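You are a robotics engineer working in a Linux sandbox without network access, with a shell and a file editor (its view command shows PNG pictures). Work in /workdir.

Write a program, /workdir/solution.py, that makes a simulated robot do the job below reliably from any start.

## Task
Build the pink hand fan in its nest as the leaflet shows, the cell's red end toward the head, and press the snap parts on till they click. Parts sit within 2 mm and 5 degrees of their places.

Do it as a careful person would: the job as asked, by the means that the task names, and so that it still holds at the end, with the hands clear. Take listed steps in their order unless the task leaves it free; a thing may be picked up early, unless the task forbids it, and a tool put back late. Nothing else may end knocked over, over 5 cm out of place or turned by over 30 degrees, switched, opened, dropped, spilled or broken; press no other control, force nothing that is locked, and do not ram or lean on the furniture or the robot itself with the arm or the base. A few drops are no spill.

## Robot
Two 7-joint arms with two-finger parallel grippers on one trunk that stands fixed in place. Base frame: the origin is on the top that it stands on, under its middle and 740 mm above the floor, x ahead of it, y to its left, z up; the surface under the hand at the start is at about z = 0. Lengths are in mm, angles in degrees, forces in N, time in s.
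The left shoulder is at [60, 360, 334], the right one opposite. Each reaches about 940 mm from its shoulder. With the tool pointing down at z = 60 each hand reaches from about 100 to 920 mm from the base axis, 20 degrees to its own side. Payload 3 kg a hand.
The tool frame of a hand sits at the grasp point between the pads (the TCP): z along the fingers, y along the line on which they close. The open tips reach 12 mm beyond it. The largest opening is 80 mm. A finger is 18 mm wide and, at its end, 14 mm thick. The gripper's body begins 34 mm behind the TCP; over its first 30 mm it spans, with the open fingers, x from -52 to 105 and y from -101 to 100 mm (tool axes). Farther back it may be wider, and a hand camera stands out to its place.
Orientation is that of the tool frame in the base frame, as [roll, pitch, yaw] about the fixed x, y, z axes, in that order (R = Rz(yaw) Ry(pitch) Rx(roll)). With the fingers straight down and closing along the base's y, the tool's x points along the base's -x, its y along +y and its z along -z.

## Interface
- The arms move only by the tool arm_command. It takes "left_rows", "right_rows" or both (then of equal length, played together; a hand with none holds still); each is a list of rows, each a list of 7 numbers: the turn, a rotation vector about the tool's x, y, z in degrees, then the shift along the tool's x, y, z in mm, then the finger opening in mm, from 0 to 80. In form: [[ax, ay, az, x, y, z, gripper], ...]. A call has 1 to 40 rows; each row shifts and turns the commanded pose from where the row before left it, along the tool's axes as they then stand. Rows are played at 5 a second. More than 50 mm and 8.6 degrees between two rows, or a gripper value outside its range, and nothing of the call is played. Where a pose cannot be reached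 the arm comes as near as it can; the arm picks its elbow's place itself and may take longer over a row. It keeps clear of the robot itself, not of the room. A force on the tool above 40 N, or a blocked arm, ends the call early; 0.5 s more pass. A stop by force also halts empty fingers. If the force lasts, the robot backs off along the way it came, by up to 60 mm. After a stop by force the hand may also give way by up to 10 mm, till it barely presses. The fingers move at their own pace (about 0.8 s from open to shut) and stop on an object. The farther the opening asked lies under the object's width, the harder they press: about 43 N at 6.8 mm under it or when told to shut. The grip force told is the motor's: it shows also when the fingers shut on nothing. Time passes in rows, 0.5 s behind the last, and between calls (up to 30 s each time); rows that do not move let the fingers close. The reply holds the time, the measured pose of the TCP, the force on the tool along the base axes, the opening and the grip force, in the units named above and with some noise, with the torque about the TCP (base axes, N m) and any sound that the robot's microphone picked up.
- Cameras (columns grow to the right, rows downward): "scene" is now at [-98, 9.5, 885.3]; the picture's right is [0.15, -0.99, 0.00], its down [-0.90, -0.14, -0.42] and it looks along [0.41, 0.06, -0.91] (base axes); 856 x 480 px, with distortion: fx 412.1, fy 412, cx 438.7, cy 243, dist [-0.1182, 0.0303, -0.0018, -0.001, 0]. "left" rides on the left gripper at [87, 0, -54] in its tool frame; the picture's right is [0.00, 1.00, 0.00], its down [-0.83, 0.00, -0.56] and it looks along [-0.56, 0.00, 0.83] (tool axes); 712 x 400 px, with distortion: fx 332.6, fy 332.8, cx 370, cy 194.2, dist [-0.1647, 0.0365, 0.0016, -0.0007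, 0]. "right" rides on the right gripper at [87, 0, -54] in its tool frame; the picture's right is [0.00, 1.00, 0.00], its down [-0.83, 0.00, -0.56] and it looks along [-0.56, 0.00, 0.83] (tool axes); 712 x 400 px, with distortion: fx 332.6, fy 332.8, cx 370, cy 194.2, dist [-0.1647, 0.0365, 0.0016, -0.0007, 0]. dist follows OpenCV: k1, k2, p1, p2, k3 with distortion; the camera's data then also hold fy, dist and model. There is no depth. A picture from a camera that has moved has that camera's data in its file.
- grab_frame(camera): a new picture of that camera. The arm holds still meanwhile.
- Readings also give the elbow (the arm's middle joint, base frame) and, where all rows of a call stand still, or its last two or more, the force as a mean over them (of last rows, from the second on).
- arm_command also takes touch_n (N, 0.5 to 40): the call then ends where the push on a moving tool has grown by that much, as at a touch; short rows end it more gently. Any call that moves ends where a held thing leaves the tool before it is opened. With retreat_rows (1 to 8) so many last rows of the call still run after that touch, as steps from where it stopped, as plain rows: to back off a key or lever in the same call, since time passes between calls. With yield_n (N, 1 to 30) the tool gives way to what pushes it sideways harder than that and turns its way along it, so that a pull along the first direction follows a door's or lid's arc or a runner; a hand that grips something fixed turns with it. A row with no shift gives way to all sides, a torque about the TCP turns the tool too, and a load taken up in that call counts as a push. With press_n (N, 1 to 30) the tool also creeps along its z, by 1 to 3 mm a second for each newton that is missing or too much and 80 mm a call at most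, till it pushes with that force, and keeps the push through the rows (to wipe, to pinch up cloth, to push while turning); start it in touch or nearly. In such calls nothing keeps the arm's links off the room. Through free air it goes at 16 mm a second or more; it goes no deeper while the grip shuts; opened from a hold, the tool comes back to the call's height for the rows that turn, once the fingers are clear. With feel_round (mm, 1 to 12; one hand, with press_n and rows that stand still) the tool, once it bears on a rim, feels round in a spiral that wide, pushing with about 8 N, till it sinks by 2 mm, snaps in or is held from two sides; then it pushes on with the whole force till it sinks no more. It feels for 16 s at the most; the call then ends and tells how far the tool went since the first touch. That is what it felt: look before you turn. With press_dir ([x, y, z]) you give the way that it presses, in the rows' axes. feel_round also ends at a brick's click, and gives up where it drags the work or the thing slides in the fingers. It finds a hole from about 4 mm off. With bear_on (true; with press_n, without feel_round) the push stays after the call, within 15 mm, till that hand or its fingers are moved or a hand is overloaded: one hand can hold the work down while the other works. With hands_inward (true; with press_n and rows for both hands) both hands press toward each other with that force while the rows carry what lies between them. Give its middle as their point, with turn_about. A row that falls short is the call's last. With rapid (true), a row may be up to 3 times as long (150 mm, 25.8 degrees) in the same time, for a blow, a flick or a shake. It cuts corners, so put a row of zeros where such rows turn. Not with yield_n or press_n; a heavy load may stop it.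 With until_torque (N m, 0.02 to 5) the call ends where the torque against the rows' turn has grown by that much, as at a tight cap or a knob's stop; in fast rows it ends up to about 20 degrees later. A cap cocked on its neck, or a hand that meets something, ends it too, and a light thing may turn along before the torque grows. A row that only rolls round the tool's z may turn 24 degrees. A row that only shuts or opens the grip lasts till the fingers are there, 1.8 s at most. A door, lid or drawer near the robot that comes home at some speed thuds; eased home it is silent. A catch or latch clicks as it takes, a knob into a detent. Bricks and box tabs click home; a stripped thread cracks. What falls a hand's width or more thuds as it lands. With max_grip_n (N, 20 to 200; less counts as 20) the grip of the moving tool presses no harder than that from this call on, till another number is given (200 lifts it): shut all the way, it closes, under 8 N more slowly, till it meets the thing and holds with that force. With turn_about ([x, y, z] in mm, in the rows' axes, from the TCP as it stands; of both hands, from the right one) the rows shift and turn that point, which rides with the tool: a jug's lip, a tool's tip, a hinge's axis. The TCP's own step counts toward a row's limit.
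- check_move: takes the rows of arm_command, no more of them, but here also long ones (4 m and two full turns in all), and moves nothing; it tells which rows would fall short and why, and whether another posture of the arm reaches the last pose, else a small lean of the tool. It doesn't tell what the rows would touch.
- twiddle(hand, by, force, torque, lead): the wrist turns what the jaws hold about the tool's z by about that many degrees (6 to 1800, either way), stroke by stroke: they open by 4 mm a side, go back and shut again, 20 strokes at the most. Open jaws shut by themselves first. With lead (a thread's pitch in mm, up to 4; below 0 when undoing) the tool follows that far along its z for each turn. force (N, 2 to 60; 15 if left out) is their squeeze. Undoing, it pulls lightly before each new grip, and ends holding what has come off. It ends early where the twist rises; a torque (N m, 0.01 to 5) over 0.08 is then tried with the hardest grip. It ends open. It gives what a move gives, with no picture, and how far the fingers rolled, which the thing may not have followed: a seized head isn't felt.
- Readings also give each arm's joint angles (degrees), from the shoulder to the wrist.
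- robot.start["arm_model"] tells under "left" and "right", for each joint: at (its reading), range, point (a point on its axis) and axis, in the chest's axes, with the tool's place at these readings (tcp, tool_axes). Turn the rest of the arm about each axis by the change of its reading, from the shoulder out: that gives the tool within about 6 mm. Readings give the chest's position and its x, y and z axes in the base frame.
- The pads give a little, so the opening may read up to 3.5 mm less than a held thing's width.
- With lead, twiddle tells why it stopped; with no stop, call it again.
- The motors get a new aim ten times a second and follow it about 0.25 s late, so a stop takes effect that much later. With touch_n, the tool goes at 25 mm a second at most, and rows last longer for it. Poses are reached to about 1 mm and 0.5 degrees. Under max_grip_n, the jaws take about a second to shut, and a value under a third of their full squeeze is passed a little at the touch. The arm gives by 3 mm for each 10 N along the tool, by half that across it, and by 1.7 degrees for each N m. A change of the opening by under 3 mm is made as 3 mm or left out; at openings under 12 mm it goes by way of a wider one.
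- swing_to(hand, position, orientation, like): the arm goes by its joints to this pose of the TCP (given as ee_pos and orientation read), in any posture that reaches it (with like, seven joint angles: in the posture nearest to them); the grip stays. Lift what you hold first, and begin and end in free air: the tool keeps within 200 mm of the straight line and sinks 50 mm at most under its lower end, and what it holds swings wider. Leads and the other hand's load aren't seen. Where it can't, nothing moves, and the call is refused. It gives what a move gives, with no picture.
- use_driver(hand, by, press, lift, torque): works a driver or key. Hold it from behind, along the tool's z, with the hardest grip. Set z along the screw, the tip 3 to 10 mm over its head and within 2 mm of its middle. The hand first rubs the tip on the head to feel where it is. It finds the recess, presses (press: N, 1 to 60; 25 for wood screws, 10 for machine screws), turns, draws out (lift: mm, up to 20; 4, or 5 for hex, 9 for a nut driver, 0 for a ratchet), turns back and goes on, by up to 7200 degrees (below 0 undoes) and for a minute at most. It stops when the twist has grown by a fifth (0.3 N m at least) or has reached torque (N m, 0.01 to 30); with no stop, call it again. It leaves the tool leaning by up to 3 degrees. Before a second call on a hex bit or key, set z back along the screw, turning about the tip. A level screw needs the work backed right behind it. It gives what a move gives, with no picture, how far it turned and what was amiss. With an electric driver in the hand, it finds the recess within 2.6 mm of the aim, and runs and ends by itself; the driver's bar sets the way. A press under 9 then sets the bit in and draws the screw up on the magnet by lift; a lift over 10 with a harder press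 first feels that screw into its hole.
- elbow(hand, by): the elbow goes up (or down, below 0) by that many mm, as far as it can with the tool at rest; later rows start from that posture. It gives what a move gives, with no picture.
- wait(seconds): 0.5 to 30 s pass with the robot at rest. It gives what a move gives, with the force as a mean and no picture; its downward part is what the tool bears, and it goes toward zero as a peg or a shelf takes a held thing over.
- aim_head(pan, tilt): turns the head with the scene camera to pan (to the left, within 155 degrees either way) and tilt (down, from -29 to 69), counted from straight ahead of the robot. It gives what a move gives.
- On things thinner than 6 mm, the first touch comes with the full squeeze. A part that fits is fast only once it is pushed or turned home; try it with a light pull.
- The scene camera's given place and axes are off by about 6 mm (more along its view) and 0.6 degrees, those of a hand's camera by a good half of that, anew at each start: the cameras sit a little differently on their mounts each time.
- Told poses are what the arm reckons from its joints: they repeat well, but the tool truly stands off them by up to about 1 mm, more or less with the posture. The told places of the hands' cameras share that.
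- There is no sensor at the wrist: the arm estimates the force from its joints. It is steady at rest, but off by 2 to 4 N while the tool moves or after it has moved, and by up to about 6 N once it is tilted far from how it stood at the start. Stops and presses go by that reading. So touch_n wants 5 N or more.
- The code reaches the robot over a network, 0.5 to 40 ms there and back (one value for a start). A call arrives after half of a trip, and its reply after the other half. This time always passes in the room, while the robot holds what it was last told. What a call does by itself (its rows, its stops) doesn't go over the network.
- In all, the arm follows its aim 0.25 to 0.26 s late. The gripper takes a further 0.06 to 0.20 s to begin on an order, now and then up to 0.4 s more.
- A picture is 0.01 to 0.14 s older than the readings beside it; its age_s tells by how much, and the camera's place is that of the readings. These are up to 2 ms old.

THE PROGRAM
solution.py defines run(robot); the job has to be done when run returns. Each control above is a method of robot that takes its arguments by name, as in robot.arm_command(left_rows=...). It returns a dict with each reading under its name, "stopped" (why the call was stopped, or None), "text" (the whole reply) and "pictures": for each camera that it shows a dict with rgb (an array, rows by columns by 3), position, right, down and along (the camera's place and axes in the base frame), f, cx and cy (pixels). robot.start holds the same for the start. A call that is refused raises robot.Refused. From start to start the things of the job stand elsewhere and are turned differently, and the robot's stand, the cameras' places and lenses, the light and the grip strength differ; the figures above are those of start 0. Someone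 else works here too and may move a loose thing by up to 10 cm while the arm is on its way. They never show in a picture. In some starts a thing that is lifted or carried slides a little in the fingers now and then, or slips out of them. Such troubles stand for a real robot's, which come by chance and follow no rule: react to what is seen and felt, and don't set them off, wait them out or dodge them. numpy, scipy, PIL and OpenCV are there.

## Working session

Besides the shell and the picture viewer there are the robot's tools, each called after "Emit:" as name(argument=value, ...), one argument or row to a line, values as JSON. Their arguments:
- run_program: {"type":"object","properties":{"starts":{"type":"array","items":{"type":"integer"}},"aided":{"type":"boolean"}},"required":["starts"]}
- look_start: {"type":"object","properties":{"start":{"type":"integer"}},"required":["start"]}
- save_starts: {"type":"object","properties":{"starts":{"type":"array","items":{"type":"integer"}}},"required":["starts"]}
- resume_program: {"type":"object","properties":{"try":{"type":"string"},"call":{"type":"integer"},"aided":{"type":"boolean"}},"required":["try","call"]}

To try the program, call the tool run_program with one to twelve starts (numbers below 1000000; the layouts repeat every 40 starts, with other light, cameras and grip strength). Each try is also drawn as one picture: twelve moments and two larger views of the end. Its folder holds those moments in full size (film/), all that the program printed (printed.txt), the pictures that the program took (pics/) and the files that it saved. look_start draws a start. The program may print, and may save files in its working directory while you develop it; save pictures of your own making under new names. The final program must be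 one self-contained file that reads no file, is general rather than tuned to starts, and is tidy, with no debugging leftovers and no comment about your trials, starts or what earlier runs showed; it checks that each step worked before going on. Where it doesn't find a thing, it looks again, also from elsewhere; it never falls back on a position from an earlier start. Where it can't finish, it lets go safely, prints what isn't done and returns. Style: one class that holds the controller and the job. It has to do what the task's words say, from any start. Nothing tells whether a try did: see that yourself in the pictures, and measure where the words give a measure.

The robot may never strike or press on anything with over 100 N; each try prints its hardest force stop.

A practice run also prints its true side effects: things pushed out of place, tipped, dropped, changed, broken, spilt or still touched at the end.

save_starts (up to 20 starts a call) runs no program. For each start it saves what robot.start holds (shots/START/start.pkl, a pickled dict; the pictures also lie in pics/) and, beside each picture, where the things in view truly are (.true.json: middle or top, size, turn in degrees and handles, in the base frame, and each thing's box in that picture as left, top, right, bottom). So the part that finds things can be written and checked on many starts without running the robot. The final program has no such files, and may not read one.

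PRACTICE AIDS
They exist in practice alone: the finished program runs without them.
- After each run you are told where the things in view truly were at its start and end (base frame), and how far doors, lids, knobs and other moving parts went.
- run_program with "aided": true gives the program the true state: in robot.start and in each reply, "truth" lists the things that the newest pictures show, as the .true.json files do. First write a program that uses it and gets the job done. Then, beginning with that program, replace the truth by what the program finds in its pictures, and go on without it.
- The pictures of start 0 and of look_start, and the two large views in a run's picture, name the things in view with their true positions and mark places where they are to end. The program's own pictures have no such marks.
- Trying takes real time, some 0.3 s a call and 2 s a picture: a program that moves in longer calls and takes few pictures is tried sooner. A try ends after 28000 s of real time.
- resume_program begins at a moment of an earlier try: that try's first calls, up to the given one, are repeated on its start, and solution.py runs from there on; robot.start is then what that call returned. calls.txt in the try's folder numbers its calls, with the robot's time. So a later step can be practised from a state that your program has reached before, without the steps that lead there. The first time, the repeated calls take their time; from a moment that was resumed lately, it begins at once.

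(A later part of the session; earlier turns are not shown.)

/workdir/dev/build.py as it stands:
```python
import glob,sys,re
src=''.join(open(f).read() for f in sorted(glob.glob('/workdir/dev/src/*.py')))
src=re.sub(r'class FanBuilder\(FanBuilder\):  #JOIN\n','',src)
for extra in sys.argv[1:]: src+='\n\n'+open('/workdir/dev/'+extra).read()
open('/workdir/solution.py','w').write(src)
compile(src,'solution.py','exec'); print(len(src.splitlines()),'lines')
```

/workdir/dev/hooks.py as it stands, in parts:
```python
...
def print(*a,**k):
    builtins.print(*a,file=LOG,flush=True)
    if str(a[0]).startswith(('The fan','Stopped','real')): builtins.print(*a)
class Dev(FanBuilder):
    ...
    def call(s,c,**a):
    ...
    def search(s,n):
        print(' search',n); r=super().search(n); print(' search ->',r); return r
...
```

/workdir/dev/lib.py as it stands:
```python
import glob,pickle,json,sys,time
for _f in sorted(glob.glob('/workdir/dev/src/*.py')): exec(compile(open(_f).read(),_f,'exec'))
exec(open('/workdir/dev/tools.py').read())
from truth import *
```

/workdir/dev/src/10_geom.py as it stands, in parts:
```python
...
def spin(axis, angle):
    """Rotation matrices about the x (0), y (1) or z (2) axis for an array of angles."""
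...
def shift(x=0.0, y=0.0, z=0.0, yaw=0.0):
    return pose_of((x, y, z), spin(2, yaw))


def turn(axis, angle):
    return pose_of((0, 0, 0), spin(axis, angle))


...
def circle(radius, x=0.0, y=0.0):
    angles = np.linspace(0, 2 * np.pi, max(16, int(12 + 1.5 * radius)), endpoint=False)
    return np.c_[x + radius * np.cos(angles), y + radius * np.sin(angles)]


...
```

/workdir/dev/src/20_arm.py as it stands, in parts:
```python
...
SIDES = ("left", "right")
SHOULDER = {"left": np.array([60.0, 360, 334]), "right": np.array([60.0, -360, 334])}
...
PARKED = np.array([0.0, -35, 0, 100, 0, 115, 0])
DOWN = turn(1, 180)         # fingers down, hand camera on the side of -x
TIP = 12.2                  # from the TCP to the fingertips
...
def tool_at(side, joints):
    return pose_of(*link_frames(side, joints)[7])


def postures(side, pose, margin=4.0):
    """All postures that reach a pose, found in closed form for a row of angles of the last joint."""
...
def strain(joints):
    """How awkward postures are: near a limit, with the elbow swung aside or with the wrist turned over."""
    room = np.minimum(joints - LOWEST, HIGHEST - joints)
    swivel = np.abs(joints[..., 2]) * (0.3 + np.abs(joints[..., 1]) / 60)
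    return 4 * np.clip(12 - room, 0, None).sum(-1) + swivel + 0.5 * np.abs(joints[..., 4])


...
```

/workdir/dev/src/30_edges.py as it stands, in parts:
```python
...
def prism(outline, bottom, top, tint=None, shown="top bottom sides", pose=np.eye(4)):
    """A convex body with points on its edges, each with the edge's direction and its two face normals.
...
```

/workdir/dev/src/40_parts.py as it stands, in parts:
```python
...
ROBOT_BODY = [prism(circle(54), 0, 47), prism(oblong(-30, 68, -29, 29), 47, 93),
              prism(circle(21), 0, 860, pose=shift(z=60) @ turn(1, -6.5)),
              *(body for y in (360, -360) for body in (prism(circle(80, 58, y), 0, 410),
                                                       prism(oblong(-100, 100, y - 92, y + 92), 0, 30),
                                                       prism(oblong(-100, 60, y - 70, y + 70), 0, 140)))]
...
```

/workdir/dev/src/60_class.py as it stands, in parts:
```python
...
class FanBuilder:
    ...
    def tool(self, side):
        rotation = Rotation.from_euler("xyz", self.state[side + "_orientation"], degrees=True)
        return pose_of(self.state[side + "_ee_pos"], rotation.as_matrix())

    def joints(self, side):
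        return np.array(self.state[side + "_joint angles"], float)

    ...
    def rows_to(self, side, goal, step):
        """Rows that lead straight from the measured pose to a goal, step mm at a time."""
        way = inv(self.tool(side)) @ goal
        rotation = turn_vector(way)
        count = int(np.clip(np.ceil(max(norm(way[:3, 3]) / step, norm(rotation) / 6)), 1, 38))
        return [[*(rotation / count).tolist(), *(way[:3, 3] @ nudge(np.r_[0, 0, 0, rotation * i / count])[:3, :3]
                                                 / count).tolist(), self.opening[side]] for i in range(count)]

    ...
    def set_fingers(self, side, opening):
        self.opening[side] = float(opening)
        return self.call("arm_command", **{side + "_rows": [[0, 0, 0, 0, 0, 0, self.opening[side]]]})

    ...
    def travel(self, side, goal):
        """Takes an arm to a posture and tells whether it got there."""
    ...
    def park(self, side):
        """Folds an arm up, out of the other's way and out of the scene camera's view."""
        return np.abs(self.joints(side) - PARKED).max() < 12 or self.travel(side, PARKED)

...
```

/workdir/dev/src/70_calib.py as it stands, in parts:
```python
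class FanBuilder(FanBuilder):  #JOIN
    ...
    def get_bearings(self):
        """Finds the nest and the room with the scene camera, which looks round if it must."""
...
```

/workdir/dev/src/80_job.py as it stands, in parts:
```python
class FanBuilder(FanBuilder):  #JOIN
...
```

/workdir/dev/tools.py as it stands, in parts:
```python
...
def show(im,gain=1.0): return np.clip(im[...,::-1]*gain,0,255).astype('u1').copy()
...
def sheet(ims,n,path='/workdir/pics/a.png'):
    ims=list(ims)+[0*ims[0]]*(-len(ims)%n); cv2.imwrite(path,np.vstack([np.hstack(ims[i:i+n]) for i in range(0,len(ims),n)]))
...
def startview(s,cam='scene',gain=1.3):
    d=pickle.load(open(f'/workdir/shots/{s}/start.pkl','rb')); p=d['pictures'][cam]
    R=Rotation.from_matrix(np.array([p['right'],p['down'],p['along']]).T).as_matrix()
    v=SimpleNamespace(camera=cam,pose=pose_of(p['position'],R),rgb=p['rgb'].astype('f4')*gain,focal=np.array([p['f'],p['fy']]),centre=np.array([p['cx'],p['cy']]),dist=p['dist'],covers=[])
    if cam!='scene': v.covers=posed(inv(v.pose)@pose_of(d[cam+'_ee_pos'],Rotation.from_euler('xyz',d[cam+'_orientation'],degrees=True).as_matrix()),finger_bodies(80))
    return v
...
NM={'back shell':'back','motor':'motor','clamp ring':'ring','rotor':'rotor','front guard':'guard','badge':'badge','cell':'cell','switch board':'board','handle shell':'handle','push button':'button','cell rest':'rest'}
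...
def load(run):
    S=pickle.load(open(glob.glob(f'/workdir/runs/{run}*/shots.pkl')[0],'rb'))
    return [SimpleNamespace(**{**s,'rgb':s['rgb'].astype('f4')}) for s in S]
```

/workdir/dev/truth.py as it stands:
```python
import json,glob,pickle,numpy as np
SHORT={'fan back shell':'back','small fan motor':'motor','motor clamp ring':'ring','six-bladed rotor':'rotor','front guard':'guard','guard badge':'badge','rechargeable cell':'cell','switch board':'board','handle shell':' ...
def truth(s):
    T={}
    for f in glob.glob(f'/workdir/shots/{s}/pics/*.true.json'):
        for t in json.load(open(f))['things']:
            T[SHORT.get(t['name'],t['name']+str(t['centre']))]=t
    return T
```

```bash
cd /workdir/runs; cat 013_start24/log.txt | cut -c1-160 | grep -v "^ grip \|station" | head -150
```

```text
calib left [ 0.64  0.29  7.65  0.03 -0.43  0.28] [414.45 130.66  -0.08] [0.93 1.   1.2 ] 33.8
calib right [ 1.86 -0.61 -4.09 -0.18 -0.01 -0.14] [413.45 130.07   0.04] [0.98 1.   1.19] 65.7
survey 41 shell(355,278) guard(491,474) rotor(423,-46) badge(217,-256) shell(299,496) rest(289,-36) ring(117,44) motor(167,-114) button(427,-222) cell(199,80) b
 fit cell [198.62  80.3   -0.  ] -89 tilt 0 0.7 77
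 fit switch board [ 306.16 -253.37    0.  ] -140 tilt 0 0.91 62
===== back shell 55 100.7
 fit back shell [359.16 280.32   0.03] 7 tilt 0 0.87 132
 gripped [ 0.42  0.41 -0.01  0.   -0.01  0.08] 1.0 47 ('TRUE', [-5.1, -0.0, 3.5], 0, 0)
 take True 70 33.2 30.7
 held [-0.57 -0.01  0.33 -0.05 -0.14  0.03] 0.89 41 ('TRUE', [-4.5, 0.2, 3.3], 0, 0)
 lower -0.1 [[-0.1, 0.0, -0.0], [-0.4, 0.2, -0.5], [0.3, -0.2, 0.6], [0.5, 0.1, 2.9]] [-0.7  1.2  1.4] 77
 press False -0.1/1 -0.2/6 -0.2/8 -0.3/10 -0.3/17 -0.4/5 [0.54 0.03]
 insert True ([352.0, 130.0, 20.0], [10.0, 30.0], -90.0, 0)
===== motor 87 138.2
 fit motor [ 167.69 -115.45    0.  ] 0 tilt 0 0.99 155
 gripped [ 0.73  1.56  0.01  0.   -0.   -0.  ] 0.74 90 ('TRUE', [1.0, 0.1, 6.5], 0, -89)
 take True 102 22.8 30.9
 held [-1.39 -0.8  -0.87 -0.21 -3.08 -0.  ] 0.6 75 ('TRUE', [0.5, -0.4, 6.3], 1, -89)
 lower -1.2 [[-0.5, 0.1, -0.5], [0.8, 0.5, 0.6], [-1.1, 0.1, 0.2], [0.4, -0.3, 1.8]] [-2.2  0.1  1.2] 109
 press False -1.3/4 -1.3/7 -1.3/10 -1.3/16 -1.3/2 [ 0.38 -0.32]
 insert True ([414.0, 129.0, 25.0], [13.0, 38.0], -179.0, 0)
===== clamp ring 118 174.5
 fit clamp ring [115.56  44.    -0.  ] 0 tilt 0 0.85 102
 take True 130 32.9 30.7
 lower 0.1 [[0.2, -0.2, -1.0], [0.4, 0.1, 0.4], [0.4, 0.1, -0.0], [-0.0, 0.1, 8.1]] [0.2 0.7 2.3] 135
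 aside clamp ring [ 138.49   55.03 -135.  ]
 fit clamp ring [138.74  55.29  -0.  ] 0 tilt 0 0.84 101
 gripped [ 0.18  0.02 -0.   -0.    0.    0.  ] 0.88 85 ('TRUE', [-0.2, -0.9, 9.4], 0, 42)
 take True 149 32.9 30.8
 held [ 0.28 -0.12 -0.04 -0.17 -1.16 -0.  ] 0.52 51 ('TRUE', [-0.1, -0.3, 9.1], 0, 42)
 lower 1.1 [[0.3, -0.5, 0.2], [-0.3, 0.3, 0.4], [-0.5, 0.4, -0.6], [0.5, 0.2, 4.1]] [-0.7  0.   1.1] 156
 press True 1.0/3 1.0/6 0.9/10 0.9/10 0.5/12 0.5/14 0.4/16 -0.3/19 -0.3/8 [0.3  0.78]
 insert True ([414.0, 131.0, 24.0], [19.0, 29.0], -48.0, 0)
===== rotor 169 241.0
 fit rotor [422.64 -45.41   0.  ] 26 tilt 0 0.78 157
 gripped [ 0.36 -0.06  0.   -0.    0.    0.09] 0.58 67 ('TRUE', [0.7, -0.1, 13.9], 0, 46)
 take True 181 24.1 31.0
 held [ 0.04  0.14 -0.    0.05  0.2   0.06] 0.6 70 ('TRUE', [-0.1, -0.1, 13.6], 0, 46)
 lower 1.0 [[0.1, -0.3, -0.4], [0.5, -0.3, 0.2], [-0.0, 0.3, 0.6], [0.5, 0.6, 4.0]] [-1.4  1.3  2. ] 188
 press True 0.7/3 0.6/6 0.6/7 0.7/10 0.6/12 0.6/14 0.6/17 0.5/18 0.4/21 -0.6/24 -0.6/7 [0.4  1.17]
 insert True ([413.0, 131.0, 37.0], [30.0, 44.0], 150.0, 0)
===== front guard 203 274.0
 fit front guard [492.64 475.86   0.04] 0 tilt 0 0.88 263
 gripped [-0.04 -0.13  0.05 -0.   -0.    0.  ] 0.75 166 ('TRUE', [0.3, -0.1, 21.2], 0, -33)
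 take True 217 28.3 31.4
 held [ 0.38  0.77 -0.36  0.06 -0.35 -0.  ] 0.73 161 ('TRUE', [1.2, -0.3, 21.7], 0, -33)
 lower 1.0 [[-0.6, 0.2, 0.5], [-0.3, -0.3, -0.2], [1.0, 0.3, -0.1], [-0.1, 0.1, 4.0]] [-2.6  1.   1.4] 225
 press True 0.9/4 0.9/7 0.7/10 0.7/12 0.6/17 0.6/20 -0.5/22 -0.4/5 [-0.05 -0.02]
 insert True ([413.0, 131.0, 40.0], [24.0, 56.0], -123.0, 0)
===== badge 237 312.2
  REFUSED swing_to left [ 218. -258.   64.] [ 77.  38.  -1. 106.   1.  36.  45.] it found no way there; nothing moved
  REFUSED swing_to left [ 218. -258.   64.] [ 77.  38.  -1. 106.   1.  36.  45.] it found no way there; nothing moved
  REFUSED swing_to left [ 218. -258.   64.] [ 77.  38.  -1. 106.   1.  36.  45.] it found no way there; nothing moved
  REFUSED swing_to left [ 224. -247.  166.] [ 77.  25.  -2. 109.   1.  45.  45.] it found no way there; nothing moved
  REFUSED swing_to left [ 218. -258.   64.] [ 77.  38.  -1. 106.   1.  36.  45.] it found no way there; nothing moved
  REFUSED swing_to left [ 218. -258.   64.] [ 77.  38.  -1. 106.   1.  36.  45.] it found no way there; nothing moved
 fit badge [ 218.88 -256.52    0.01] 0 tilt 0 0.92 68
 gripped [ 0.49  1.13  0.01 -0.   -0.   -0.  ] 0.8 44 ('TRUE', [2.3, 0.2, 10.3], 0, -3)
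 take True 254 34.6 30.7
 held [ 1.68  0.06 -1.06  0.82 -1.25  0.  ] 0.75 43 ('TRUE', [1.3, -0.4, 9.5], 0, -3)
 lower 0.7 [[0.1, -0.1, -0.9], [0.4, 0.1, 0.4], [-0.4, -0.2, 0.1], [-0.2, -0.1, 3.7]] [-2.7  1.2  1.7] 261
 press True 0.6/4 0.5/7 0.4/13 0.4/14 0.3/17 0.0/19 -0.9/21 -0.8/5 [ 0.04 -0.01]
 insert True ([413.0, 130.0, 53.0], [48.0, 58.0], -93.0, 0)
===== cell 273 352.0
 fit cell [198.81  80.42  -0.  ] -89 tilt 0 0.72 79
 take False 285 11.2 0.0
 search cell
  swing right [417.  18. 380.] [ 36.  -7.  10. 119.   1.  68.   0.] [ 38.  24. -12.  25. -31. -50.   8.] stopped (right hand): the held thing left the tool; the
  STOP 286 swing_to stopped (right hand): the held thing left the tool; the commanded pose is now the measured one
survey 287 shell(301,494) board(307,-252)
 search -> True
 fit cell [201.31  80.09   0.  ] -88 tilt 0 0.98 108
 fit cell [201.22  79.91  -0.01] -88 tilt 0 0.72 80
 take True 309 16.4 31.2
 lower -0.2 [[-0.2, -0.0, -0.0], [-0.2, 0.1, 0.2], [0.2, -0.6, -0.5], [0.2, 0.5, 7.8]] [ 0.2 -0.3  0.6] 315
 aside cell [ 163.74   80.36 -179.89]
 fit cell [162.93  77.44   0.01] -180 tilt 0 1.0 108
 gripped [ 0.13 -0.09 -0.   -0.    0.    0.05] 0.96 69 ('TRUE', [-1.1, 0.2, 9.9], 47, 0)
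 take True 330 16.4 30.6
 held [-0.63  0.36  0.45  0.01 -0.54 -0.13] 0.94 66 ('TRUE', [-0.2, 0.2, 9.4], 48, 0)
 lower 5.8 [[-0.2, 0.0, -0.0], [-0.1, 0.0, -0.2], [0.2, 0.1, 0.5], [-0.3, 0.3, 8.8]] [-1.1  0.5 -1.3] 337
 press True 5.8/-1 5.8/4 5.1/6 5.0/7 3.9/8 0.9/4 0.4/2 [-0.39  0.21]
 insert True ([288.0, 131.0, 24.0], [11.0, 37.0], -90.0, 48)
===== switch board 348 456.4
 fit switch board [ 306.68 -253.54    0.  ] -140 tilt 0 0.9 62
 fit switch board [ 306.06 -253.43    0.  ] -140 tilt 0 0.93 62
 gripped [-0.  0.  0.  0.  0. -0.] 0.49 18 ('TRUE', [3.0, 0.5, 5.7], 0, 0)
 take True 367 11.2 30.4
 held [-2.58  0.76 -1.07  0.07 -0.82  0.13] 0.71 25 ('TRUE', [3.3, 0.4, 4.8], 0, 0)
 lower 4.7 [[-0.4, -0.3, -0.3], [0.5, -0.2, 0.6], [-0.1, 0.5, -0.9], [-0.1, 0.7, 7.7]] [-2.8  0.8  1.1] 375
  STOP 376 arm_command stopped in row 3 (left hand): it sank and bears again, or is held from two sides; the commanded pose is now the measured one
  FEEL time: 495.0|left_ee_pos: [344.5, 131.2, 38.8]|left_orientation: [179.7, 0.0, -179.8]|left_force: [-3.1, 0.4, 2.5]|left_mean force: [-3.19, 0.55, 7.05]|le
 press False -1.3/4 -1.3/7 -1.2/10 -1.3/14 -1.3/17 -1.2/5 [-2.04  0.55]
 insert True ([341.0, 131.0, 34.0], [24.0, 44.0], -90.0, 0)
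===== handle shell 386 503.4
  swing left [328. 419.  71.] [ -4.   1.  -8. 165.  -1.  33.  25.] [ 15.  -0. -15.   0.   1.  -0.  -0.] None
 fit handle shell [301.1  497.24   0.01] -131 tilt 0 0.59 47
 fit handle shell [301.94 497.95   0.01] -131 tilt 0 0.86 77
 gripped [-0.07  0.49  0.   -0.    0.   -0.48] 0.73 27 ('TRUE', [-2.9, -0.4, 7.4], 0, 0)
 take True 403 33.6 31.0
 held [-2.46  0.37 -0.12  0.07 -0.11 -0.05] 0.73 27 ('TRUE', [-0.9, 0.6, 8.1], 0, 0)
 lower 17.8 [[-0.7, 0.0, 1.2], [-0.0, 0.1, 1.1], [0.6, -0.1, 5.8]] [-1.8 -0.6  0.2] 409
  FEEL time: 550.5|left_ee_pos: [303.1, 121.4, 53.0]|left_orientation: [179.4, -0.6, 179.9]|left_force: [-0.4, -0.3, 4.9]|left_mean force: [-2.78, 0.23, 7.79]|l
 insert False ([307.0, 130.0, 79.0], [60.0, 98.0], -90.0, 10)
  REFUSED swing_to left [414. -70.  66.] [  51.   27.   -1.  125.    1.   27. -175.] it found no way there; nothing moved
  REFUSED swing_to left [394. -32. 120.] [  56.   14.   -7.  140.  -37.   18. -165.] it found no way there; nothing moved
  REFUSED swing_to left [373.   5. 134.] [  57.    8.  -14.  146.  -79.    9. -155.] it found no way there; nothing moved
 lower 10.6 [[0.4, -0.1, 0.4], [0.1, -0.6, 0.6], [-0.3, 0.7, -0.1], [-0.2, 0.5, 18.6]] [-2.7 -0.1  0.3] 418
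 aside handle shell [413.35 -69.34 134.97]
 fit handle shell [410.57 -65.51   0.01] 135 tilt 0 0.89 80
 gripped [ 0.01  0.15 -0.   -0.    0.   -0.01] 0.78 35 ('TRUE', [-0.1, 0.6, 6.6], 0, 0)
 take True 435 33.6 31.2
 held [ 0.22  0.15  6.26 -0.01 -0.43  0.13] 0.83 54 ('TRUE', [1.1, 0.0, 12.9], 0, 0)
 lower 7.2 [[-0.3, 0.1, -0.7], [0.0, 0.5, 0.9], [0.1, -0.4, -0.9], [0.4, -0.3, 10.2]] [-1.3 -0.1  1.3] 443
  FEEL time: 626.4|left_ee_pos: [347.2, 360.0, 669.9]|left_orientation: [179.9, 0.2, 180.0]|left_force: [-2.6, 0.7, 1.0]|left_mean force: [-2.56, 0.71, 1.05]|le
 insert False ([302.0, 123.0, 67.0], [59.0, 76.0], -90.0, 0)
 lower 6.0 [[-0.2, 0.8, 0.2], [0.6, -0.2, 0.1], [-0.4, -0.0, -0.4], [-0.3, -0.1, 14.0]] [-0.4  0.4  0.1] 450
 aside handle shell [163.22 129.69  45.28]
 fit handle shell [163.07 129.82   0.01] 45 tilt 0 0.87 78
 gripped [-0.29  0.41  0.01 -0.    0.    0.  ] 0.79 37 ('TRUE', [0.7, 0.4, 7.4], 0, 0)
 take True 464 33.6 30.6
 held [ 0.14 -0.02  0.24  0.02 -0.23 -0.05] 0.79 37 ('TRUE', [0.5, -0.4, 8.0], 0, 0)
 lower 0.9 [[-0.1, 0.5, -0.7], [0.1, 0.4, 0.2], [0.3, -0.9, 0.5], [0.5, 0.3, 3.9]] [0.1 0.2 0.7] 471
 press True 0.9/2 0.9/4 0.8/7 0.7/11 0.9/13 0.8/15 0.8/18 0.7/20 -0.2/22 -0.1/8 [0.58 0.35]
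 insert True ([305.0, 130.0, 29.0], [20.0, 38.0], -90.0, 0)
===== push button 485 670.6
 fit push button [ 426.12 -221.94    0.  ] 0 tilt 0 0.96 46
 gripped [ 0.05  0.13  0.    0.   -0.    0.  ] 1.0 21 ('TRUE', [-0.1, 0.2, 9.8], 0, -81)
 take True 497 13.6 30.6
 held [ 1.07 -0.07  0.73  0.    0.57 -0.  ] 0.36 8 ('TRUE', [0.0, 0.2, 9.7], 0, -81)
 lower 1.3 [[0.2, 0.6, 0.2], [-0.4, -0.3, -0.5], [0.7, -0.7, -0.0], [-0.1, 1.0, 4.3]] [-0.4 -0.8  0.3] 504
 press True 1.3/2 1.2/4 1.2/5 1.0/11 0.9/13 -0.1/14 -0.0/5 [0.18 0.95]
 insert True ([345.0, 131.0, 43.0], [38.0, 47.0], -171.0, 0)
The fan is built.
real 645 cpu 64
```

```bash
cd /workdir
cd dev; cat > t.py <<'E'
from lib import *
rows=[]
for s in range(40):
    T=truth(s)
    for n,t in T.items():
        if n not in NM.values() or n=='rest': continue
        c=np.array(t['centre'])
        for side in SIDES:
            d=c[:2]-SHOULDER[side][:2]; r=norm(d); other=norm(c[:2]-SHOULDER[SIDES[1-SIDES.index(side)]][:2])
            if r<215: rows.append((round(r),s,n,side,round(np.degrees(np.arctan2(d[1],d[0]))),round(other)))
        if norm(c[:2])<150: print('mast',s,n,c)
for r in sorted(rows): print(r,end=' ')
E
python t.py
```

```text
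mast 4 ring [ 47. -85.   5.]
mast 5 badge [115.  90.   5.]
mast 5 cell [124.   6.   9.]
mast 6 motor [  97. -104.   13.]
mast 10 badge [113.  25.   5.]
mast 21 ring [63. 83.  5.]
mast 24 ring [115.  44.   5.]
mast 28 ring [131.  18.   5.]
mast 32 ring [ 12. -80.   5.]
mast 39 handle [ 59. 130.   9.]
mast 39 button [139.  15.   5.]
(112, 20, 'button', 'right', 34, 663) (114, 28, 'cell', 'right', 65, 619) (117, 37, 'ring', 'right', 14, 701) (120, 25, 'motor', 'right', 54, 627) (123, 17, 'badge', 'right', 92, 597) (125, 6, 'button', 'right', 77, 599) (144, 0, 'badge', 'right', 56, 605) (144, 15, 'rotor', 'right', 62, 597) (146, 20, 'handle', 'left', -28, 664) (147, 3, 'motor', 'right', 73, 582) (153, 21, 'cell', 'left', 60, 855) (156, 36, 'motor', 'right', -5, 750) (157, 10, 'handle', 'left', -102, 567) (157, 10, 'rotor', 'right', 97, 564) (157, 28, 'handle', 'left', -54, 600) (160, 37, 'handle', 'left', -23, 673) (161, 39, 'badge', 'right', 107, 568) (163, 4, 'motor', 'right', 41, 626) (167, 11, 'badge', 'right', 20, 680) (169, 7, 'handle', 'left', -62, 577) (170, 4, 'handle', 'left', -95, 551) (170, 29, 'badge', 'right', 55, 589) (170, 29, 'button', 'right', 27, 661) (172, 1, 'badge', 'left', -91, 548) (172, 14, 'motor', 'right', 52, 593) (173, 8, 'badge', 'right', 47, 606) (175, 32, 'handle', 'left', -11, 709) (175, 36, 'ring', 'right', 38, 629) (177, 2, 'guard', 'left', -10, 710) (178, 16, 'ring', 'right', 80, 546) (178, 33, 'cell', 'right', 33, 642) (179, 31, 'badge', 'right', 17, 690) (180, 8, 'handle', 'left', -27, 659) (181, 22, 'guard', 'left', 1, 745) (182, 34, 'handle', 'left', 0, 742) (183, 14, 'handle', 'left', -51, 589) (183, 30, 'rotor', 'right', 30, 649) (184, 19, 'ring', 'right', 2, 735) (184, 34, 'rotor', 'right', 17, 690) (185, 31, 'ring', 'right', 78, 540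) (187, 1, 'board', 'left', 46, 865) (188, 24, 'badge', 'right', 33, 637) (188, 39, 'board', 'right', 30, 647) (195, 2, 'rotor', 'right', 21, 674) (195, 20, 'motor', 'right', 73, 537) (195, 32, 'button', 'right', 19, 683) (196, 0, 'back', 'left', -35, 629) (196, 26, 'handle', 'left', -45, 597) (200, 4, 'badge', 'right', 5, 731) (200, 12, 'cell', 'right', 77, 527) (200, 21, 'badge', 'left', -72, 534) (200, 39, 'motor', 'right', 77, 527) (201, 9, 'handle', 'left', -2, 740) (202, 12, 'handle', 'left', -31, 639) (202, 23, 'handle', 'left', 11, 783) (202, 34, 'ring', 'right', 49, 583) (203, 38, 'ring', 'right', 9, 716) (204, 13, 'ring', 'right', 36, 624) (205, 9, 'board', 'right', 40, 609) (205, 16, 'handle', 'left', -51, 574) (206, 32, 'cell', 'right', -3, 759) (207, 17, 'motor', 'right', 90, 513) (210, 7, 'board', 'right', -4, 764) (215, 22, 'handle', 'left', -57, 551) (215, 38, 'motor', 'right', 48, 578) 
```

```bash
cd /workdir/dev; cat > t.py <<'E'
from lib import *
for side in SIDES:
    out=[]
    for s in range(40):
        T=truth(s); out.append((round(min(norm(np.array(t['centre'][:2])-SHOULDER[side][:2])-max(t['size'][:2])/2 for n,t in T.items() if n!='leaflet')),s))
    print(side,sorted(out)[-5:])
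S=load('012'); v=[v for v in S if v.camera=='scene'][0]
S2=load('013_start25'); 
sheet([show(v.rgb,1.),show(startview(17).rgb,1.2)],1)
E
python t.py; sed -n 1,60p base.py | head -80
```

```text
left [(211, 18), (221, 27), (226, 15), (231, 3), (233, 19)]
right [(225, 35), (236, 26), (240, 1), (304, 21), (354, 27)]
import numpy as np, cv2, pickle, json
from scipy.spatial.transform import Rotation as Rot

def down(yaw=0.0, pitch=0.0):
    """tool down; yaw 0: camera on the robot's side. pitch>0 tips the fingers forward (away from camera)"""
    return Rot.from_euler('z', yaw, degrees=True).as_matrix() @ np.diag([-1.,1,-1]) @ Rot.from_euler('y', -pitch, degrees=True).as_matrix()

class B:
    def __init__(s, robot):
        s.r = robot; s.last = robot.start; s.grip = {'left':80,'right':80}; s.shots=[]
        s.truth={}
        s.note(robot.start)
    def note(s, rep):
        s.last = {**s.last, **rep}
        for t in rep.get('truth', []) or []:
            s.truth[t['name']] = t
        return rep
    def pose(s, h):
        return np.array(s.last[h+'_ee_pos'], float), Rot.from_euler('xyz', s.last[h+'_orientation'], degrees=True).as_matrix()
    def rows(s, h, p, R, grip=None, step=40., turn=8.):
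        p0, R0 = s.pose(h)
        if R is None: R = R0
        if grip is not None: s.grip[h] = grip
        rv = Rot.from_matrix(R0.T @ R).as_rotvec(degrees=True)
        n = max(1, int(np.ceil(max(np.linalg.norm(np.array(p)-p0)/step, np.linalg.norm(rv)/turn))))
        out = []
        for i in range(n):
            Ri = R0 @ Rot.from_rotvec(rv*i/n, degrees=True).as_matrix()
            out.append([*map(float, rv/n), *map(float, Ri.T @ (np.array(p)-p0)/n), float(s.grip[h])])
        return out
    def move(s, h, p, R=None, grip=None, step=40., turn=8., **kw):
        rows = s.rows(h, p, R, grip, step, turn)
        for i in range(0, len(rows), 40):
            rep = s.note(s.r.arm_command(**{h+'_rows': rows[i:i+40]}, **kw))
            if rep['stopped']: break
        q, Q = s.pose(h)
        print('move', h, np.round(p,1), 'err', np.round(q-p,1), 'ang', None if R is None else round(np.degrees(Rot.from_matrix(Q.T@R).magnitude()),2), 'F', rep[h+'_force'], 'w', rep[h+'_grip_width'], rep['stopped'], 't', rep['time'], rep.get('sound'), list(rep.get('pictures',{})))
        return rep
    def snap(s, cam, tag):
        rep = s.note(s.r.grab_frame(camera=cam))
        d = {k:v for k,v in s.last.items() if k not in ('pictures','arm_model')}
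        d['pic'] = rep['pictures'][cam]; d['tag']=tag; d['cam']=cam
        s.shots.append(d)
        return d['pic']
    def save(s):
        pickle.dump(s.shots, open('shots.pkl','wb'))
    def view(s, h, target, dist, yaw=0, pitch=0, **kw):
        R = down(yaw, pitch)
        al = R @ np.array([-0.5624,0,0.8268])
        p = np.array(target,float) - al*dist - R @ np.array([87,0,-54.])
        return s.move(h, p, R, **kw)
    def q(s,h): return np.array(s.last[h+'_joint angles'],float)
    def posture(s,h,p,R,flip=None):
        q,ok=ik(h,np.array(p,float),R,np.arange(-205,118,1.),4)
        q=q[ok]
        if not len(q): return None
        e=frames(h,q)[3][0][:,2]
        c=-e*0.5+np.abs(q-s.q(h)).sum(-1)*0.1+np.abs(q[:,2])*0.3+np.clip(q[:,3]-160,0,99)*3
        if flip is not None: c+=1000*((np.abs(q[:,4])>90)!=flip)
        return q[np.argmin(c)]
```

View /workdir/pics/a.png

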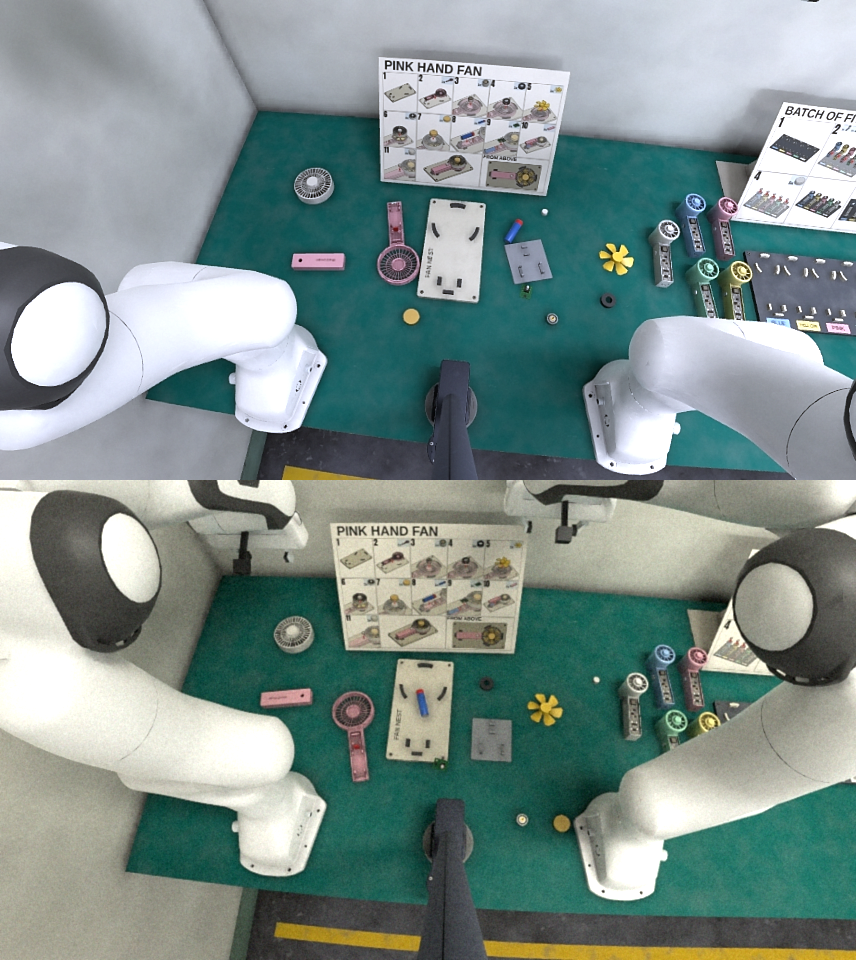

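```bash
cd /workdir/dev; cat > x3.py <<'E'
class X(Dev):
    def go(s,side,q):
        pose=tool_at(side,q); ang=Rotation.from_matrix(pose[:3,:3]).as_euler('xyz',degrees=True)
        try: r=FanBuilder.call(s,'swing_to',hand=side,position=pose[:3,3].tolist(),orientation=ang.tolist(),like=q.tolist()); ok=True
        except s.robot.Refused: ok=False
        s.data.append(dict(side=side,goal=q,ok=ok,left=s.joints('left'),right=s.joints('right'),tag=s.tag,w=s.opening[side]))
        if ok and r['stopped']: print('STOPPED',r['stopped'])
        return ok
    def pose(s,phi,r,z,lean,cam):
        return shift(60,-360,0,phi)@shift(r,0,z-TIP)@turn(1,lean)@shift(yaw=cam+180)@DOWN@shift(z=-TIP)
    def probe(s,side,phi,lean,cam,q1,z=16,flip=None):
        s.tag=(side,phi,lean,cam,q1,z); hi=215.
        def pick(p,near=None):
            f=postures(side,p,3)
            if flip is not None: f=f[(np.abs(f[:,4])>90)==flip]
            if not len(f): return None
            return f[(strain(f) if near is None else norm(f-near,axis=1)+.3*strain(f)).argmin()]
        q0=pick(s.pose(phi,150,z,lean,cam))
        if q0 is None: return print(s.tag,'no ik')
        q=pick(s.pose(phi,hi,z+60,lean,cam),q0)
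        if q is None or norm(q-q0)>60: return print(s.tag,'no ik2')
        if not s.travel(side,q): return print(s.tag,'no way')
        home=q; lo=75.
        for _ in range(6):
            r=(lo+hi)/2; q=pick(s.pose(phi,r,z,lean,cam),q0)
            if q is not None and s.go(side,q): hi=r
            else: lo=r
        txt=s.robot.check_move(**{side+'_rows':s.rows_to(side,shift(*(spin(2,phi)@[-60,0,0]))@s.tool(side),2.0)})['text']
        import re; m=re.search(r'rows? (\d+)',txt)
        print(s.tag,round(hi),np.round(s.joints(side)).astype(int).tolist(),txt[:130] if s.k<3 else (m and m.group(1),txt.split(':')[1][:40] if ':' in txt else txt[:40])); s.k+=1
        s.go(side,home)
    def build(s):
        s.data=[]; s.k=0; s.get_bearings(); s.clutter=None
        s.room=s.room[len(ROBOT_BODY):]+ROBOT_BODY[:3]+[prism(circle(40,60,y),0,400) for y in (360,-360)]
        for side in SIDES: s.set_fingers(side,36); s.park(side)
        for phi in (10,55):
            for q1 in (0,phi):
                s.travel('left',PARKED); s.go('right',PARKED+(q1,0,0,0,0,0,0))
                for cam,leans in ((0,(0,12,22)),(45,(0,20)),(-45,(0,20)),(90,(0,20)),(180,(0,24,45))):
                    for lean in leans: s.probe('left',phi,lean,cam,q1)
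        s.travel('left',PARKED); s.go('right',PARKED)
        for cam,leans in ((0,(0,12,22)),(60,(0,20)),(-60,(0,20)),(180,(0,24,45))):
            for lean in leans: s.probe('right',30,lean,cam,0,flip=True)
def run(robot):
    x=X(robot)
    try: x.build()
    finally: pickle.dump(x.data,open('data.pkl','wb'))
E
cd ..; python dev/build.py hooks.py x3.py
```

```text
1405 lines
```

Emit:
run_program(
  starts=[27],
  aided=true,
)

```text
start 27: the program ran to its end; ended at 319 s after 457 calls; force stops 42, the hardest at 202 N; side effects: cv fan green was pushed out of place; picture: runs/014_start27/film.png
truly, at the start (base frame, mm): fan back shell middle [336.0, 606.0, 10.0], turned 82.0 degrees; switch board middle [262.0, 237.0, 14.0], turned 73.0 degrees; motor clamp ring middle [355.0, 16.0, 5.0], turned -71.0 degrees; six-bladed rotor middle [556.0, 118.0, 7.0], turned -12.0 degrees; front guard middle [508.0, 816.0, 16.0], turned 53.0 degrees; guard badge middle [166.0, 140.0, 5.0], turned 108.0 degrees; rechargeable cell middle [339.0, 379.0, 19.0], turned -176.0 degrees; push button middle [347.0, 247.0, 5.0], turned -170.0 degrees; unfinished fan middle [466.0, -148.0, 34.0], turned -87.0 degrees; hand fan leaflet middle [627.0, 430.0, 133.0], turned -90.0 degrees; unfinished fan middle [381.0, -63.0, 34.0], turned -93.0 degrees; unfinished fan middle [466.0, -228.0, 34.0], turned -92.0 degrees
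truly, at the end (base frame, mm): fan back shell middle [336.0, 606.0, 10.0], turned 82.0 degrees; switch board middle [262.0, 237.0, 14.0], turned 73.0 degrees; motor clamp ring middle [355.0, 16.0, 5.0], turned -71.0 degrees; six-bladed rotor middle [556.0, 118.0, 7.0], turned -12.0 degrees; front guard middle [508.0, 816.0, 16.0], turned 53.0 degrees; guard badge middle [166.0, 140.0, 5.0], turned 108.0 degrees; rechargeable cell middle [339.0, 379.0, 19.0], turned -176.0 degrees; push button middle [347.0, 247.0, 5.0], turned -170.0 degrees; fan finishing leaflet middle [619.0, -475.0, 133.0], turned -93.0 degrees; unfinished fan middle [466.0, -228.0, 34.0], turned -92.0 degrees; unfinished fan middle [466.0, -148.0, 34.0], turned -87.0 degrees; unfinished fan middle [289.0, -238.0, 34.0], turned -102.0 degrees; unfinished fan middle [265.0, -178.0, 34.0], turned -119.0 degrees; unfinished fan middle [381.0, -63.0, 34.0], turned -93.0 degrees
```

```bash
cd /workdir; grep -v "REFUSED\|route" runs/014_start27/log.txt | cut -c1-220
```

```text
('left', 10, 0, 0, 0, 16) 156 [76, 53, 2, 84, -3, 42, -91] every row is in reach
('left', 10, 12, 0, 0, 16) 145 [76, 55, 0, 82, 16, 45, -106] every row is in reach
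('left', 10, 22, 0, 0, 16) 130 [71, 56, 6, 81, 23, 48, -112] every row is in reach
STOPPED stopped (left hand): the force on the tool passed its limit at 171 N (the readings are from after the stop); the commanded pose is now the measured one
STOPPED stopped (left hand): the force on the tool passed its limit at 41 N (the readings are from after the stop); the commanded pose is now the measured one
('left', 10, 0, 45, 0, 16) 171 [76, 52, -2, 85, -1, 42, -47] (None, 'every row is in reach')
STOPPED stopped (left hand): the force on the tool passed its limit at 134 N (the readings are from after the stop); the commanded pose is now the measured one
STOPPED stopped (left hand): the force on the tool passed its limit at 59 N (the readings are from after the stop); the commanded pose is now the measured one
STOPPED stopped (left hand): the force on the tool passed its limit at 51 N (the readings are from after the stop); the commanded pose is now the measured one
STOPPED stopped (left hand): the force on the tool passed its limit at 62 N (the readings are from after the stop); the commanded pose is now the measured one
STOPPED stopped (left hand): the force on the tool passed its limit at 58 N (the readings are from after the stop); the commanded pose is now the measured one
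('left', 10, 20, 45, 0, 16) 147 [70, 53, 3, 83, 20, 47, -65] (None, 'every row is in reach')
STOPPED stopped (left hand): the force on the tool passed its limit at 149 N (the readings are from after the stop); the commanded pose is now the measured one
('left', 10, 0, -45, 0, 16) 176 [75, 53, 0, 84, -3, 44, -137] (None, 'every row is in reach')
STOPPED stopped (left hand): the force on the tool passed its limit at 98 N (the readings are from after the stop); the commanded pose is now the measured one
STOPPED stopped (left hand): the force on the tool passed its limit at 41 N (the readings are from after the stop); the commanded pose is now the measured one
('left', 10, 20, -45, 0, 16) 141 [73, 54, 1, 81, 22, 50, -156] (None, 'every row is in reach')
STOPPED stopped (left hand): the force on the tool passed its limit at 67 N (the readings are from after the stop); the commanded pose is now the measured one
('left', 10, 0, 90, 0, 16) 208 [73, 54, 0, 83, -1, 43, -6] (None, 'every row is in reach')
STOPPED stopped (left hand): the force on the tool passed its limit at 160 N (the readings are from after the stop); the commanded pose is now the measured one
('left', 10, 20, 90, 0, 16) 180 [72, 54, -2, 79, 25, 53, -25] (None, 'every row is in reach')
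('left', 10, 0, 180, 0, 16) 213 [73, 52, 0, 85, 0, 42, 82] (None, 'every row is in reach')
('left', 10, 24, 180, 0, 16) 171 [69, 57, 2, 77, 27, 53, 62] (None, 'every row is in reach')
STOPPED stopped (left hand): the force on the tool passed its limit at 79 N (the readings are from after the stop); the commanded pose is now the measured one
STOPPED stopped (left hand): the force on the tool passed its limit at 40 N (the readings are from after the stop); the commanded pose is now the measured one
('left', 10, 45, 180, 0, 16) 128 [69, 62, 0, 71, 46, 66, 52] (None, 'every row is in reach')
STOPPED stopped (left hand): the force on the tool passed its limit at 104 N (the readings are from after the stop); the commanded pose is now the measured one
('left', 10, 0, 0, 10, 16) 156 [75, 53, 2, 85, -3, 42, -91] (None, 'every row is in reach')
('left', 10, 12, 0, 10, 16) 143 [76, 54, 0, 83, 16, 44, -106] (None, 'every row is in reach')
('left', 10, 22, 0, 10, 16) 132 [72, 56, 4, 81, 25, 49, -114] (None, 'every row is in reach')
STOPPED stopped (left hand): the force on the tool passed its limit at 109 N (the readings are from after the stop); the commanded pose is now the measured one
STOPPED stopped (left hand): the force on the tool passed its limit at 43 N (the readings are from after the stop); the commanded pose is now the measured one
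('left', 10, 0, 45, 10, 16) 171 [77, 52, -3, 85, 1, 42, -48] (None, 'every row is in reach')
STOPPED stopped (left hand): the force on the tool passed its limit at 137 N (the readings are from after the stop); the commanded pose is now the measured one
STOPPED stopped (left hand): the force on the tool passed its limit at 53 N (the readings are from after the stop); the commanded pose is now the measured one
STOPPED stopped (left hand): the force on the tool passed its limit at 52 N (the readings are from after the stop); the commanded pose is now the measured one
STOPPED stopped (left hand): the force on the tool passed its limit at 48 N (the readings are from after the stop); the commanded pose is now the measured one
STOPPED stopped (left hand): the force on the tool passed its limit at 48 N (the readings are from after the stop); the commanded pose is now the measured one
('left', 10, 20, 45, 10, 16) 147 [70, 53, 2, 83, 21, 46, -66] (None, 'every row is in reach')
STOPPED stopped (left hand): the force on the tool passed its limit at 142 N (the readings are from after the stop); the commanded pose is now the measured one
('left', 10, 0, -45, 10, 16) 176 [75, 54, 1, 84, -1, 42, -139] (None, 'every row is in reach')
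STOPPED stopped (left hand): the force on the tool passed its limit at 114 N (the readings are from after the stop); the commanded pose is now the measured one
STOPPED stopped (left hand): the force on the tool passed its limit at 44 N (the readings are from after the stop); the commanded pose is now the measured one
('left', 10, 20, -45, 10, 16) 141 [73, 54, 1, 80, 22, 50, -156] (None, 'every row is in reach')
STOPPED stopped (left hand): the force on the tool passed its limit at 90 N (the readings are from after the stop); the commanded pose is now the measured one
('left', 10, 0, 90, 10, 16) 208 [72, 54, 2, 83, -2, 43, -6] (None, 'every row is in reach')
STOPPED stopped (left hand): the force on the tool passed its limit at 135 N (the readings are from after the stop); the commanded pose is now the measured one
('left', 10, 20, 90, 10, 16) 180 [71, 54, 0, 79, 25, 53, -26] (None, 'every row is in reach')
('left', 10, 0, 180, 10, 16) 213 [72, 53, 0, 84, 0, 42, 83] (None, 'every row is in reach')
STOPPED stopped (left hand): the force on the tool passed its limit at 93 N (the readings are from after the stop); the commanded pose is now the measured one
('left', 10, 24, 180, 10, 16) 171 [70, 57, 1, 78, 28, 54, 62] (None, 'every row is in reach')
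STOPPED stopped (left hand): the force on the tool passed its limit at 53 N (the readings are from after the stop); the commanded pose is now the measured one
('left', 10, 45, 180, 10, 16) 128 [68, 62, 0, 71, 47, 66, 51] (None, 'every row is in reach')
('left', 55, 0, 0, 0, 16) 158 [79, 39, 2, 114, -3, 27, -42] (None, 'every row is in reach')
('left', 55, 12, 0, 0, 16) 145 [66, 40, 14, 118, 0, 15, -48] (None, 'every row is in reach')
STOPPED stopped (left hand): the force on the tool passed its limit at 41 N (the readings are from after the stop); the commanded pose is now the measured one
STOPPED stopped (left hand): the force on the tool passed its limit at 40 N (the readings are from after the stop); the commanded pose is now the measured one
('left', 55, 22, 0, 0, 16) 132 [54, 44, 26, 120, -2, 6, -52] (None, 'every row is in reach')
('left', 55, 0, 45, 0, 16) 169 [81, 38, 0, 116, 1, 26, 0] (None, 'every row is in reach')
('left', 55, 20, 45, 0, 16) 145 [57, 41, 22, 122, 0, 6, -7] (None, 'every row is in reach')
('left', 55, 0, -45, 0, 16) 180 [79, 37, 1, 118, -1, 25, -89] (None, 'every row is in reach')
STOPPED stopped (left hand): the force on the tool passed its limit at 50 N (the readings are from after the stop); the commanded pose is now the measured one
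('left', 55, 20, -45, 0, 16) 145 [53, 42, 25, 122, -1, 9, -98] (None, 'every row is in reach')
('left', 55, 0, 90, 0, 16) 211 [77, 35, 1, 122, -1, 23, 43] (None, 'every row is in reach')
STOPPED stopped (left hand): the force on the tool passed its limit at 129 N (the readings are from after the stop); the commanded pose is now the measured one
STOPPED stopped (left hand): the force on the tool passed its limit at 98 N (the readings are from after the stop); the commanded pose is now the measured one
('left', 55, 20, 90, 0, 16) 182 [52, 38, 24, 127, 0, 6, 35] (None, 'every row is in reach')
('left', 55, 0, 180, 0, 16) 215 [36, 35, 40, 123, -39, 36, -201] (None, 'every row is in reach')
('left', 55, 24, 180, 0, 16) 173 [81, 37, 1, 119, 70, 16, 70] (None, 'every row is in reach')
STOPPED stopped (left hand): the force on the tool passed its limit at 155 N (the readings are from after the stop); the commanded pose is now the measured one
('left', 55, 45, 180, 0, 16) 130 [75, 40, 6, 114, 103, 28, 34] (None, 'every row is in reach')
('left', 55, 0, 0, 55, 16) 158 [79, 39, 2, 114, -2, 27, -42] (None, 'every row is in reach')
('left', 55, 12, 0, 55, 16) 145 [66, 40, 14, 118, 0, 15, -48] (None, 'every row is in reach')
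STOPPED stopped (left hand): the force on the tool passed its limit at 72 N (the readings are from after the stop); the commanded pose is now the measured one
('left', 55, 22, 0, 55, 16) 132 [55, 43, 24, 120, -2, 7, -51] (None, 'every row is in reach')
('left', 55, 0, 45, 55, 16) 169 [81, 38, 0, 116, 1, 26, 0] (None, 'every row is in reach')
STOPPED stopped (left hand): the force on the tool passed its limit at 52 N (the readings are from after the stop); the commanded pose is now the measured one
('left', 55, 20, 45, 55, 16) 145 [54, 41, 25, 122, 0, 8, -8] (None, 'every row is in reach')
('left', 55, 0, -45, 55, 16) 180 [79, 37, 1, 118, -1, 25, -90] (None, 'every row is in reach')
STOPPED stopped (left hand): the force on the tool passed its limit at 76 N (the readings are from after the stop); the commanded pose is now the measured one
('left', 55, 20, -45, 55, 16) 145 [53, 42, 26, 122, -3, 8, -97] (None, 'every row is in reach')
('left', 55, 0, 90, 55, 16) 211 [78, 35, 0, 122, 0, 23, 42] (None, 'every row is in reach')
STOPPED stopped (left hand): the force on the tool passed its limit at 142 N (the readings are from after the stop); the commanded pose is now the measured one
('left', 55, 20, 90, 55, 16) 182 [53, 38, 23, 127, 0, 7, 36] (None, 'every row is in reach')
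('left', 55, 0, 180, 55, 16) 215 [37, 34, 39, 123, -38, 36, -202] (None, 'every row is in reach')
('left', 55, 24, 180, 55, 16) 173 [81, 37, 1, 119, 71, 16, 69] (None, 'every row is in reach')
STOPPED stopped (left hand): the force on the tool passed its limit at 202 N (the readings are from after the stop); the commanded pose is now the measured one
STOPPED stopped (left hand): the force on the tool passed its limit at 56 N (the readings are from after the stop); the commanded pose is now the measured one
('left', 55, 45, 180, 55, 16) 130 [74, 40, 6, 114, 104, 29, 35] (None, 'every row is in reach')
('right', 30, 0, 0, 0, 16) no ik2
  swing right [ 248. -251.   76.] [ -6.  21.  43. 151. 152. -29.  33.] [   4.   -9.  -44.  -16. -147.   60.  -32.] stopped (right hand): the force on the tool passed its limit at 40 N (the readings are from after the sto
  STOP 68 swing_to stopped (right hand): the force on the tool passed its limit at 40 N (the readings are from after the stop); the commanded pose is now the measured one
('right', 30, 12, 0, 0, 16) no way
('right', 30, 22, 0, 0, 16) no ik2
('right', 30, 0, 60, 0, 16) no ik2
('right', 30, 20, 60, 0, 16) no ik2
('right', 30, 0, -60, 0, 16) no ik2
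('right', 30, 20, -60, 0, 16) no ik2
('right', 30, 0, 180, 0, 16) no ik2
('right', 30, 24, 180, 0, 16) no ik2
('right', 30, 45, 180, 0, 16) no ik
```

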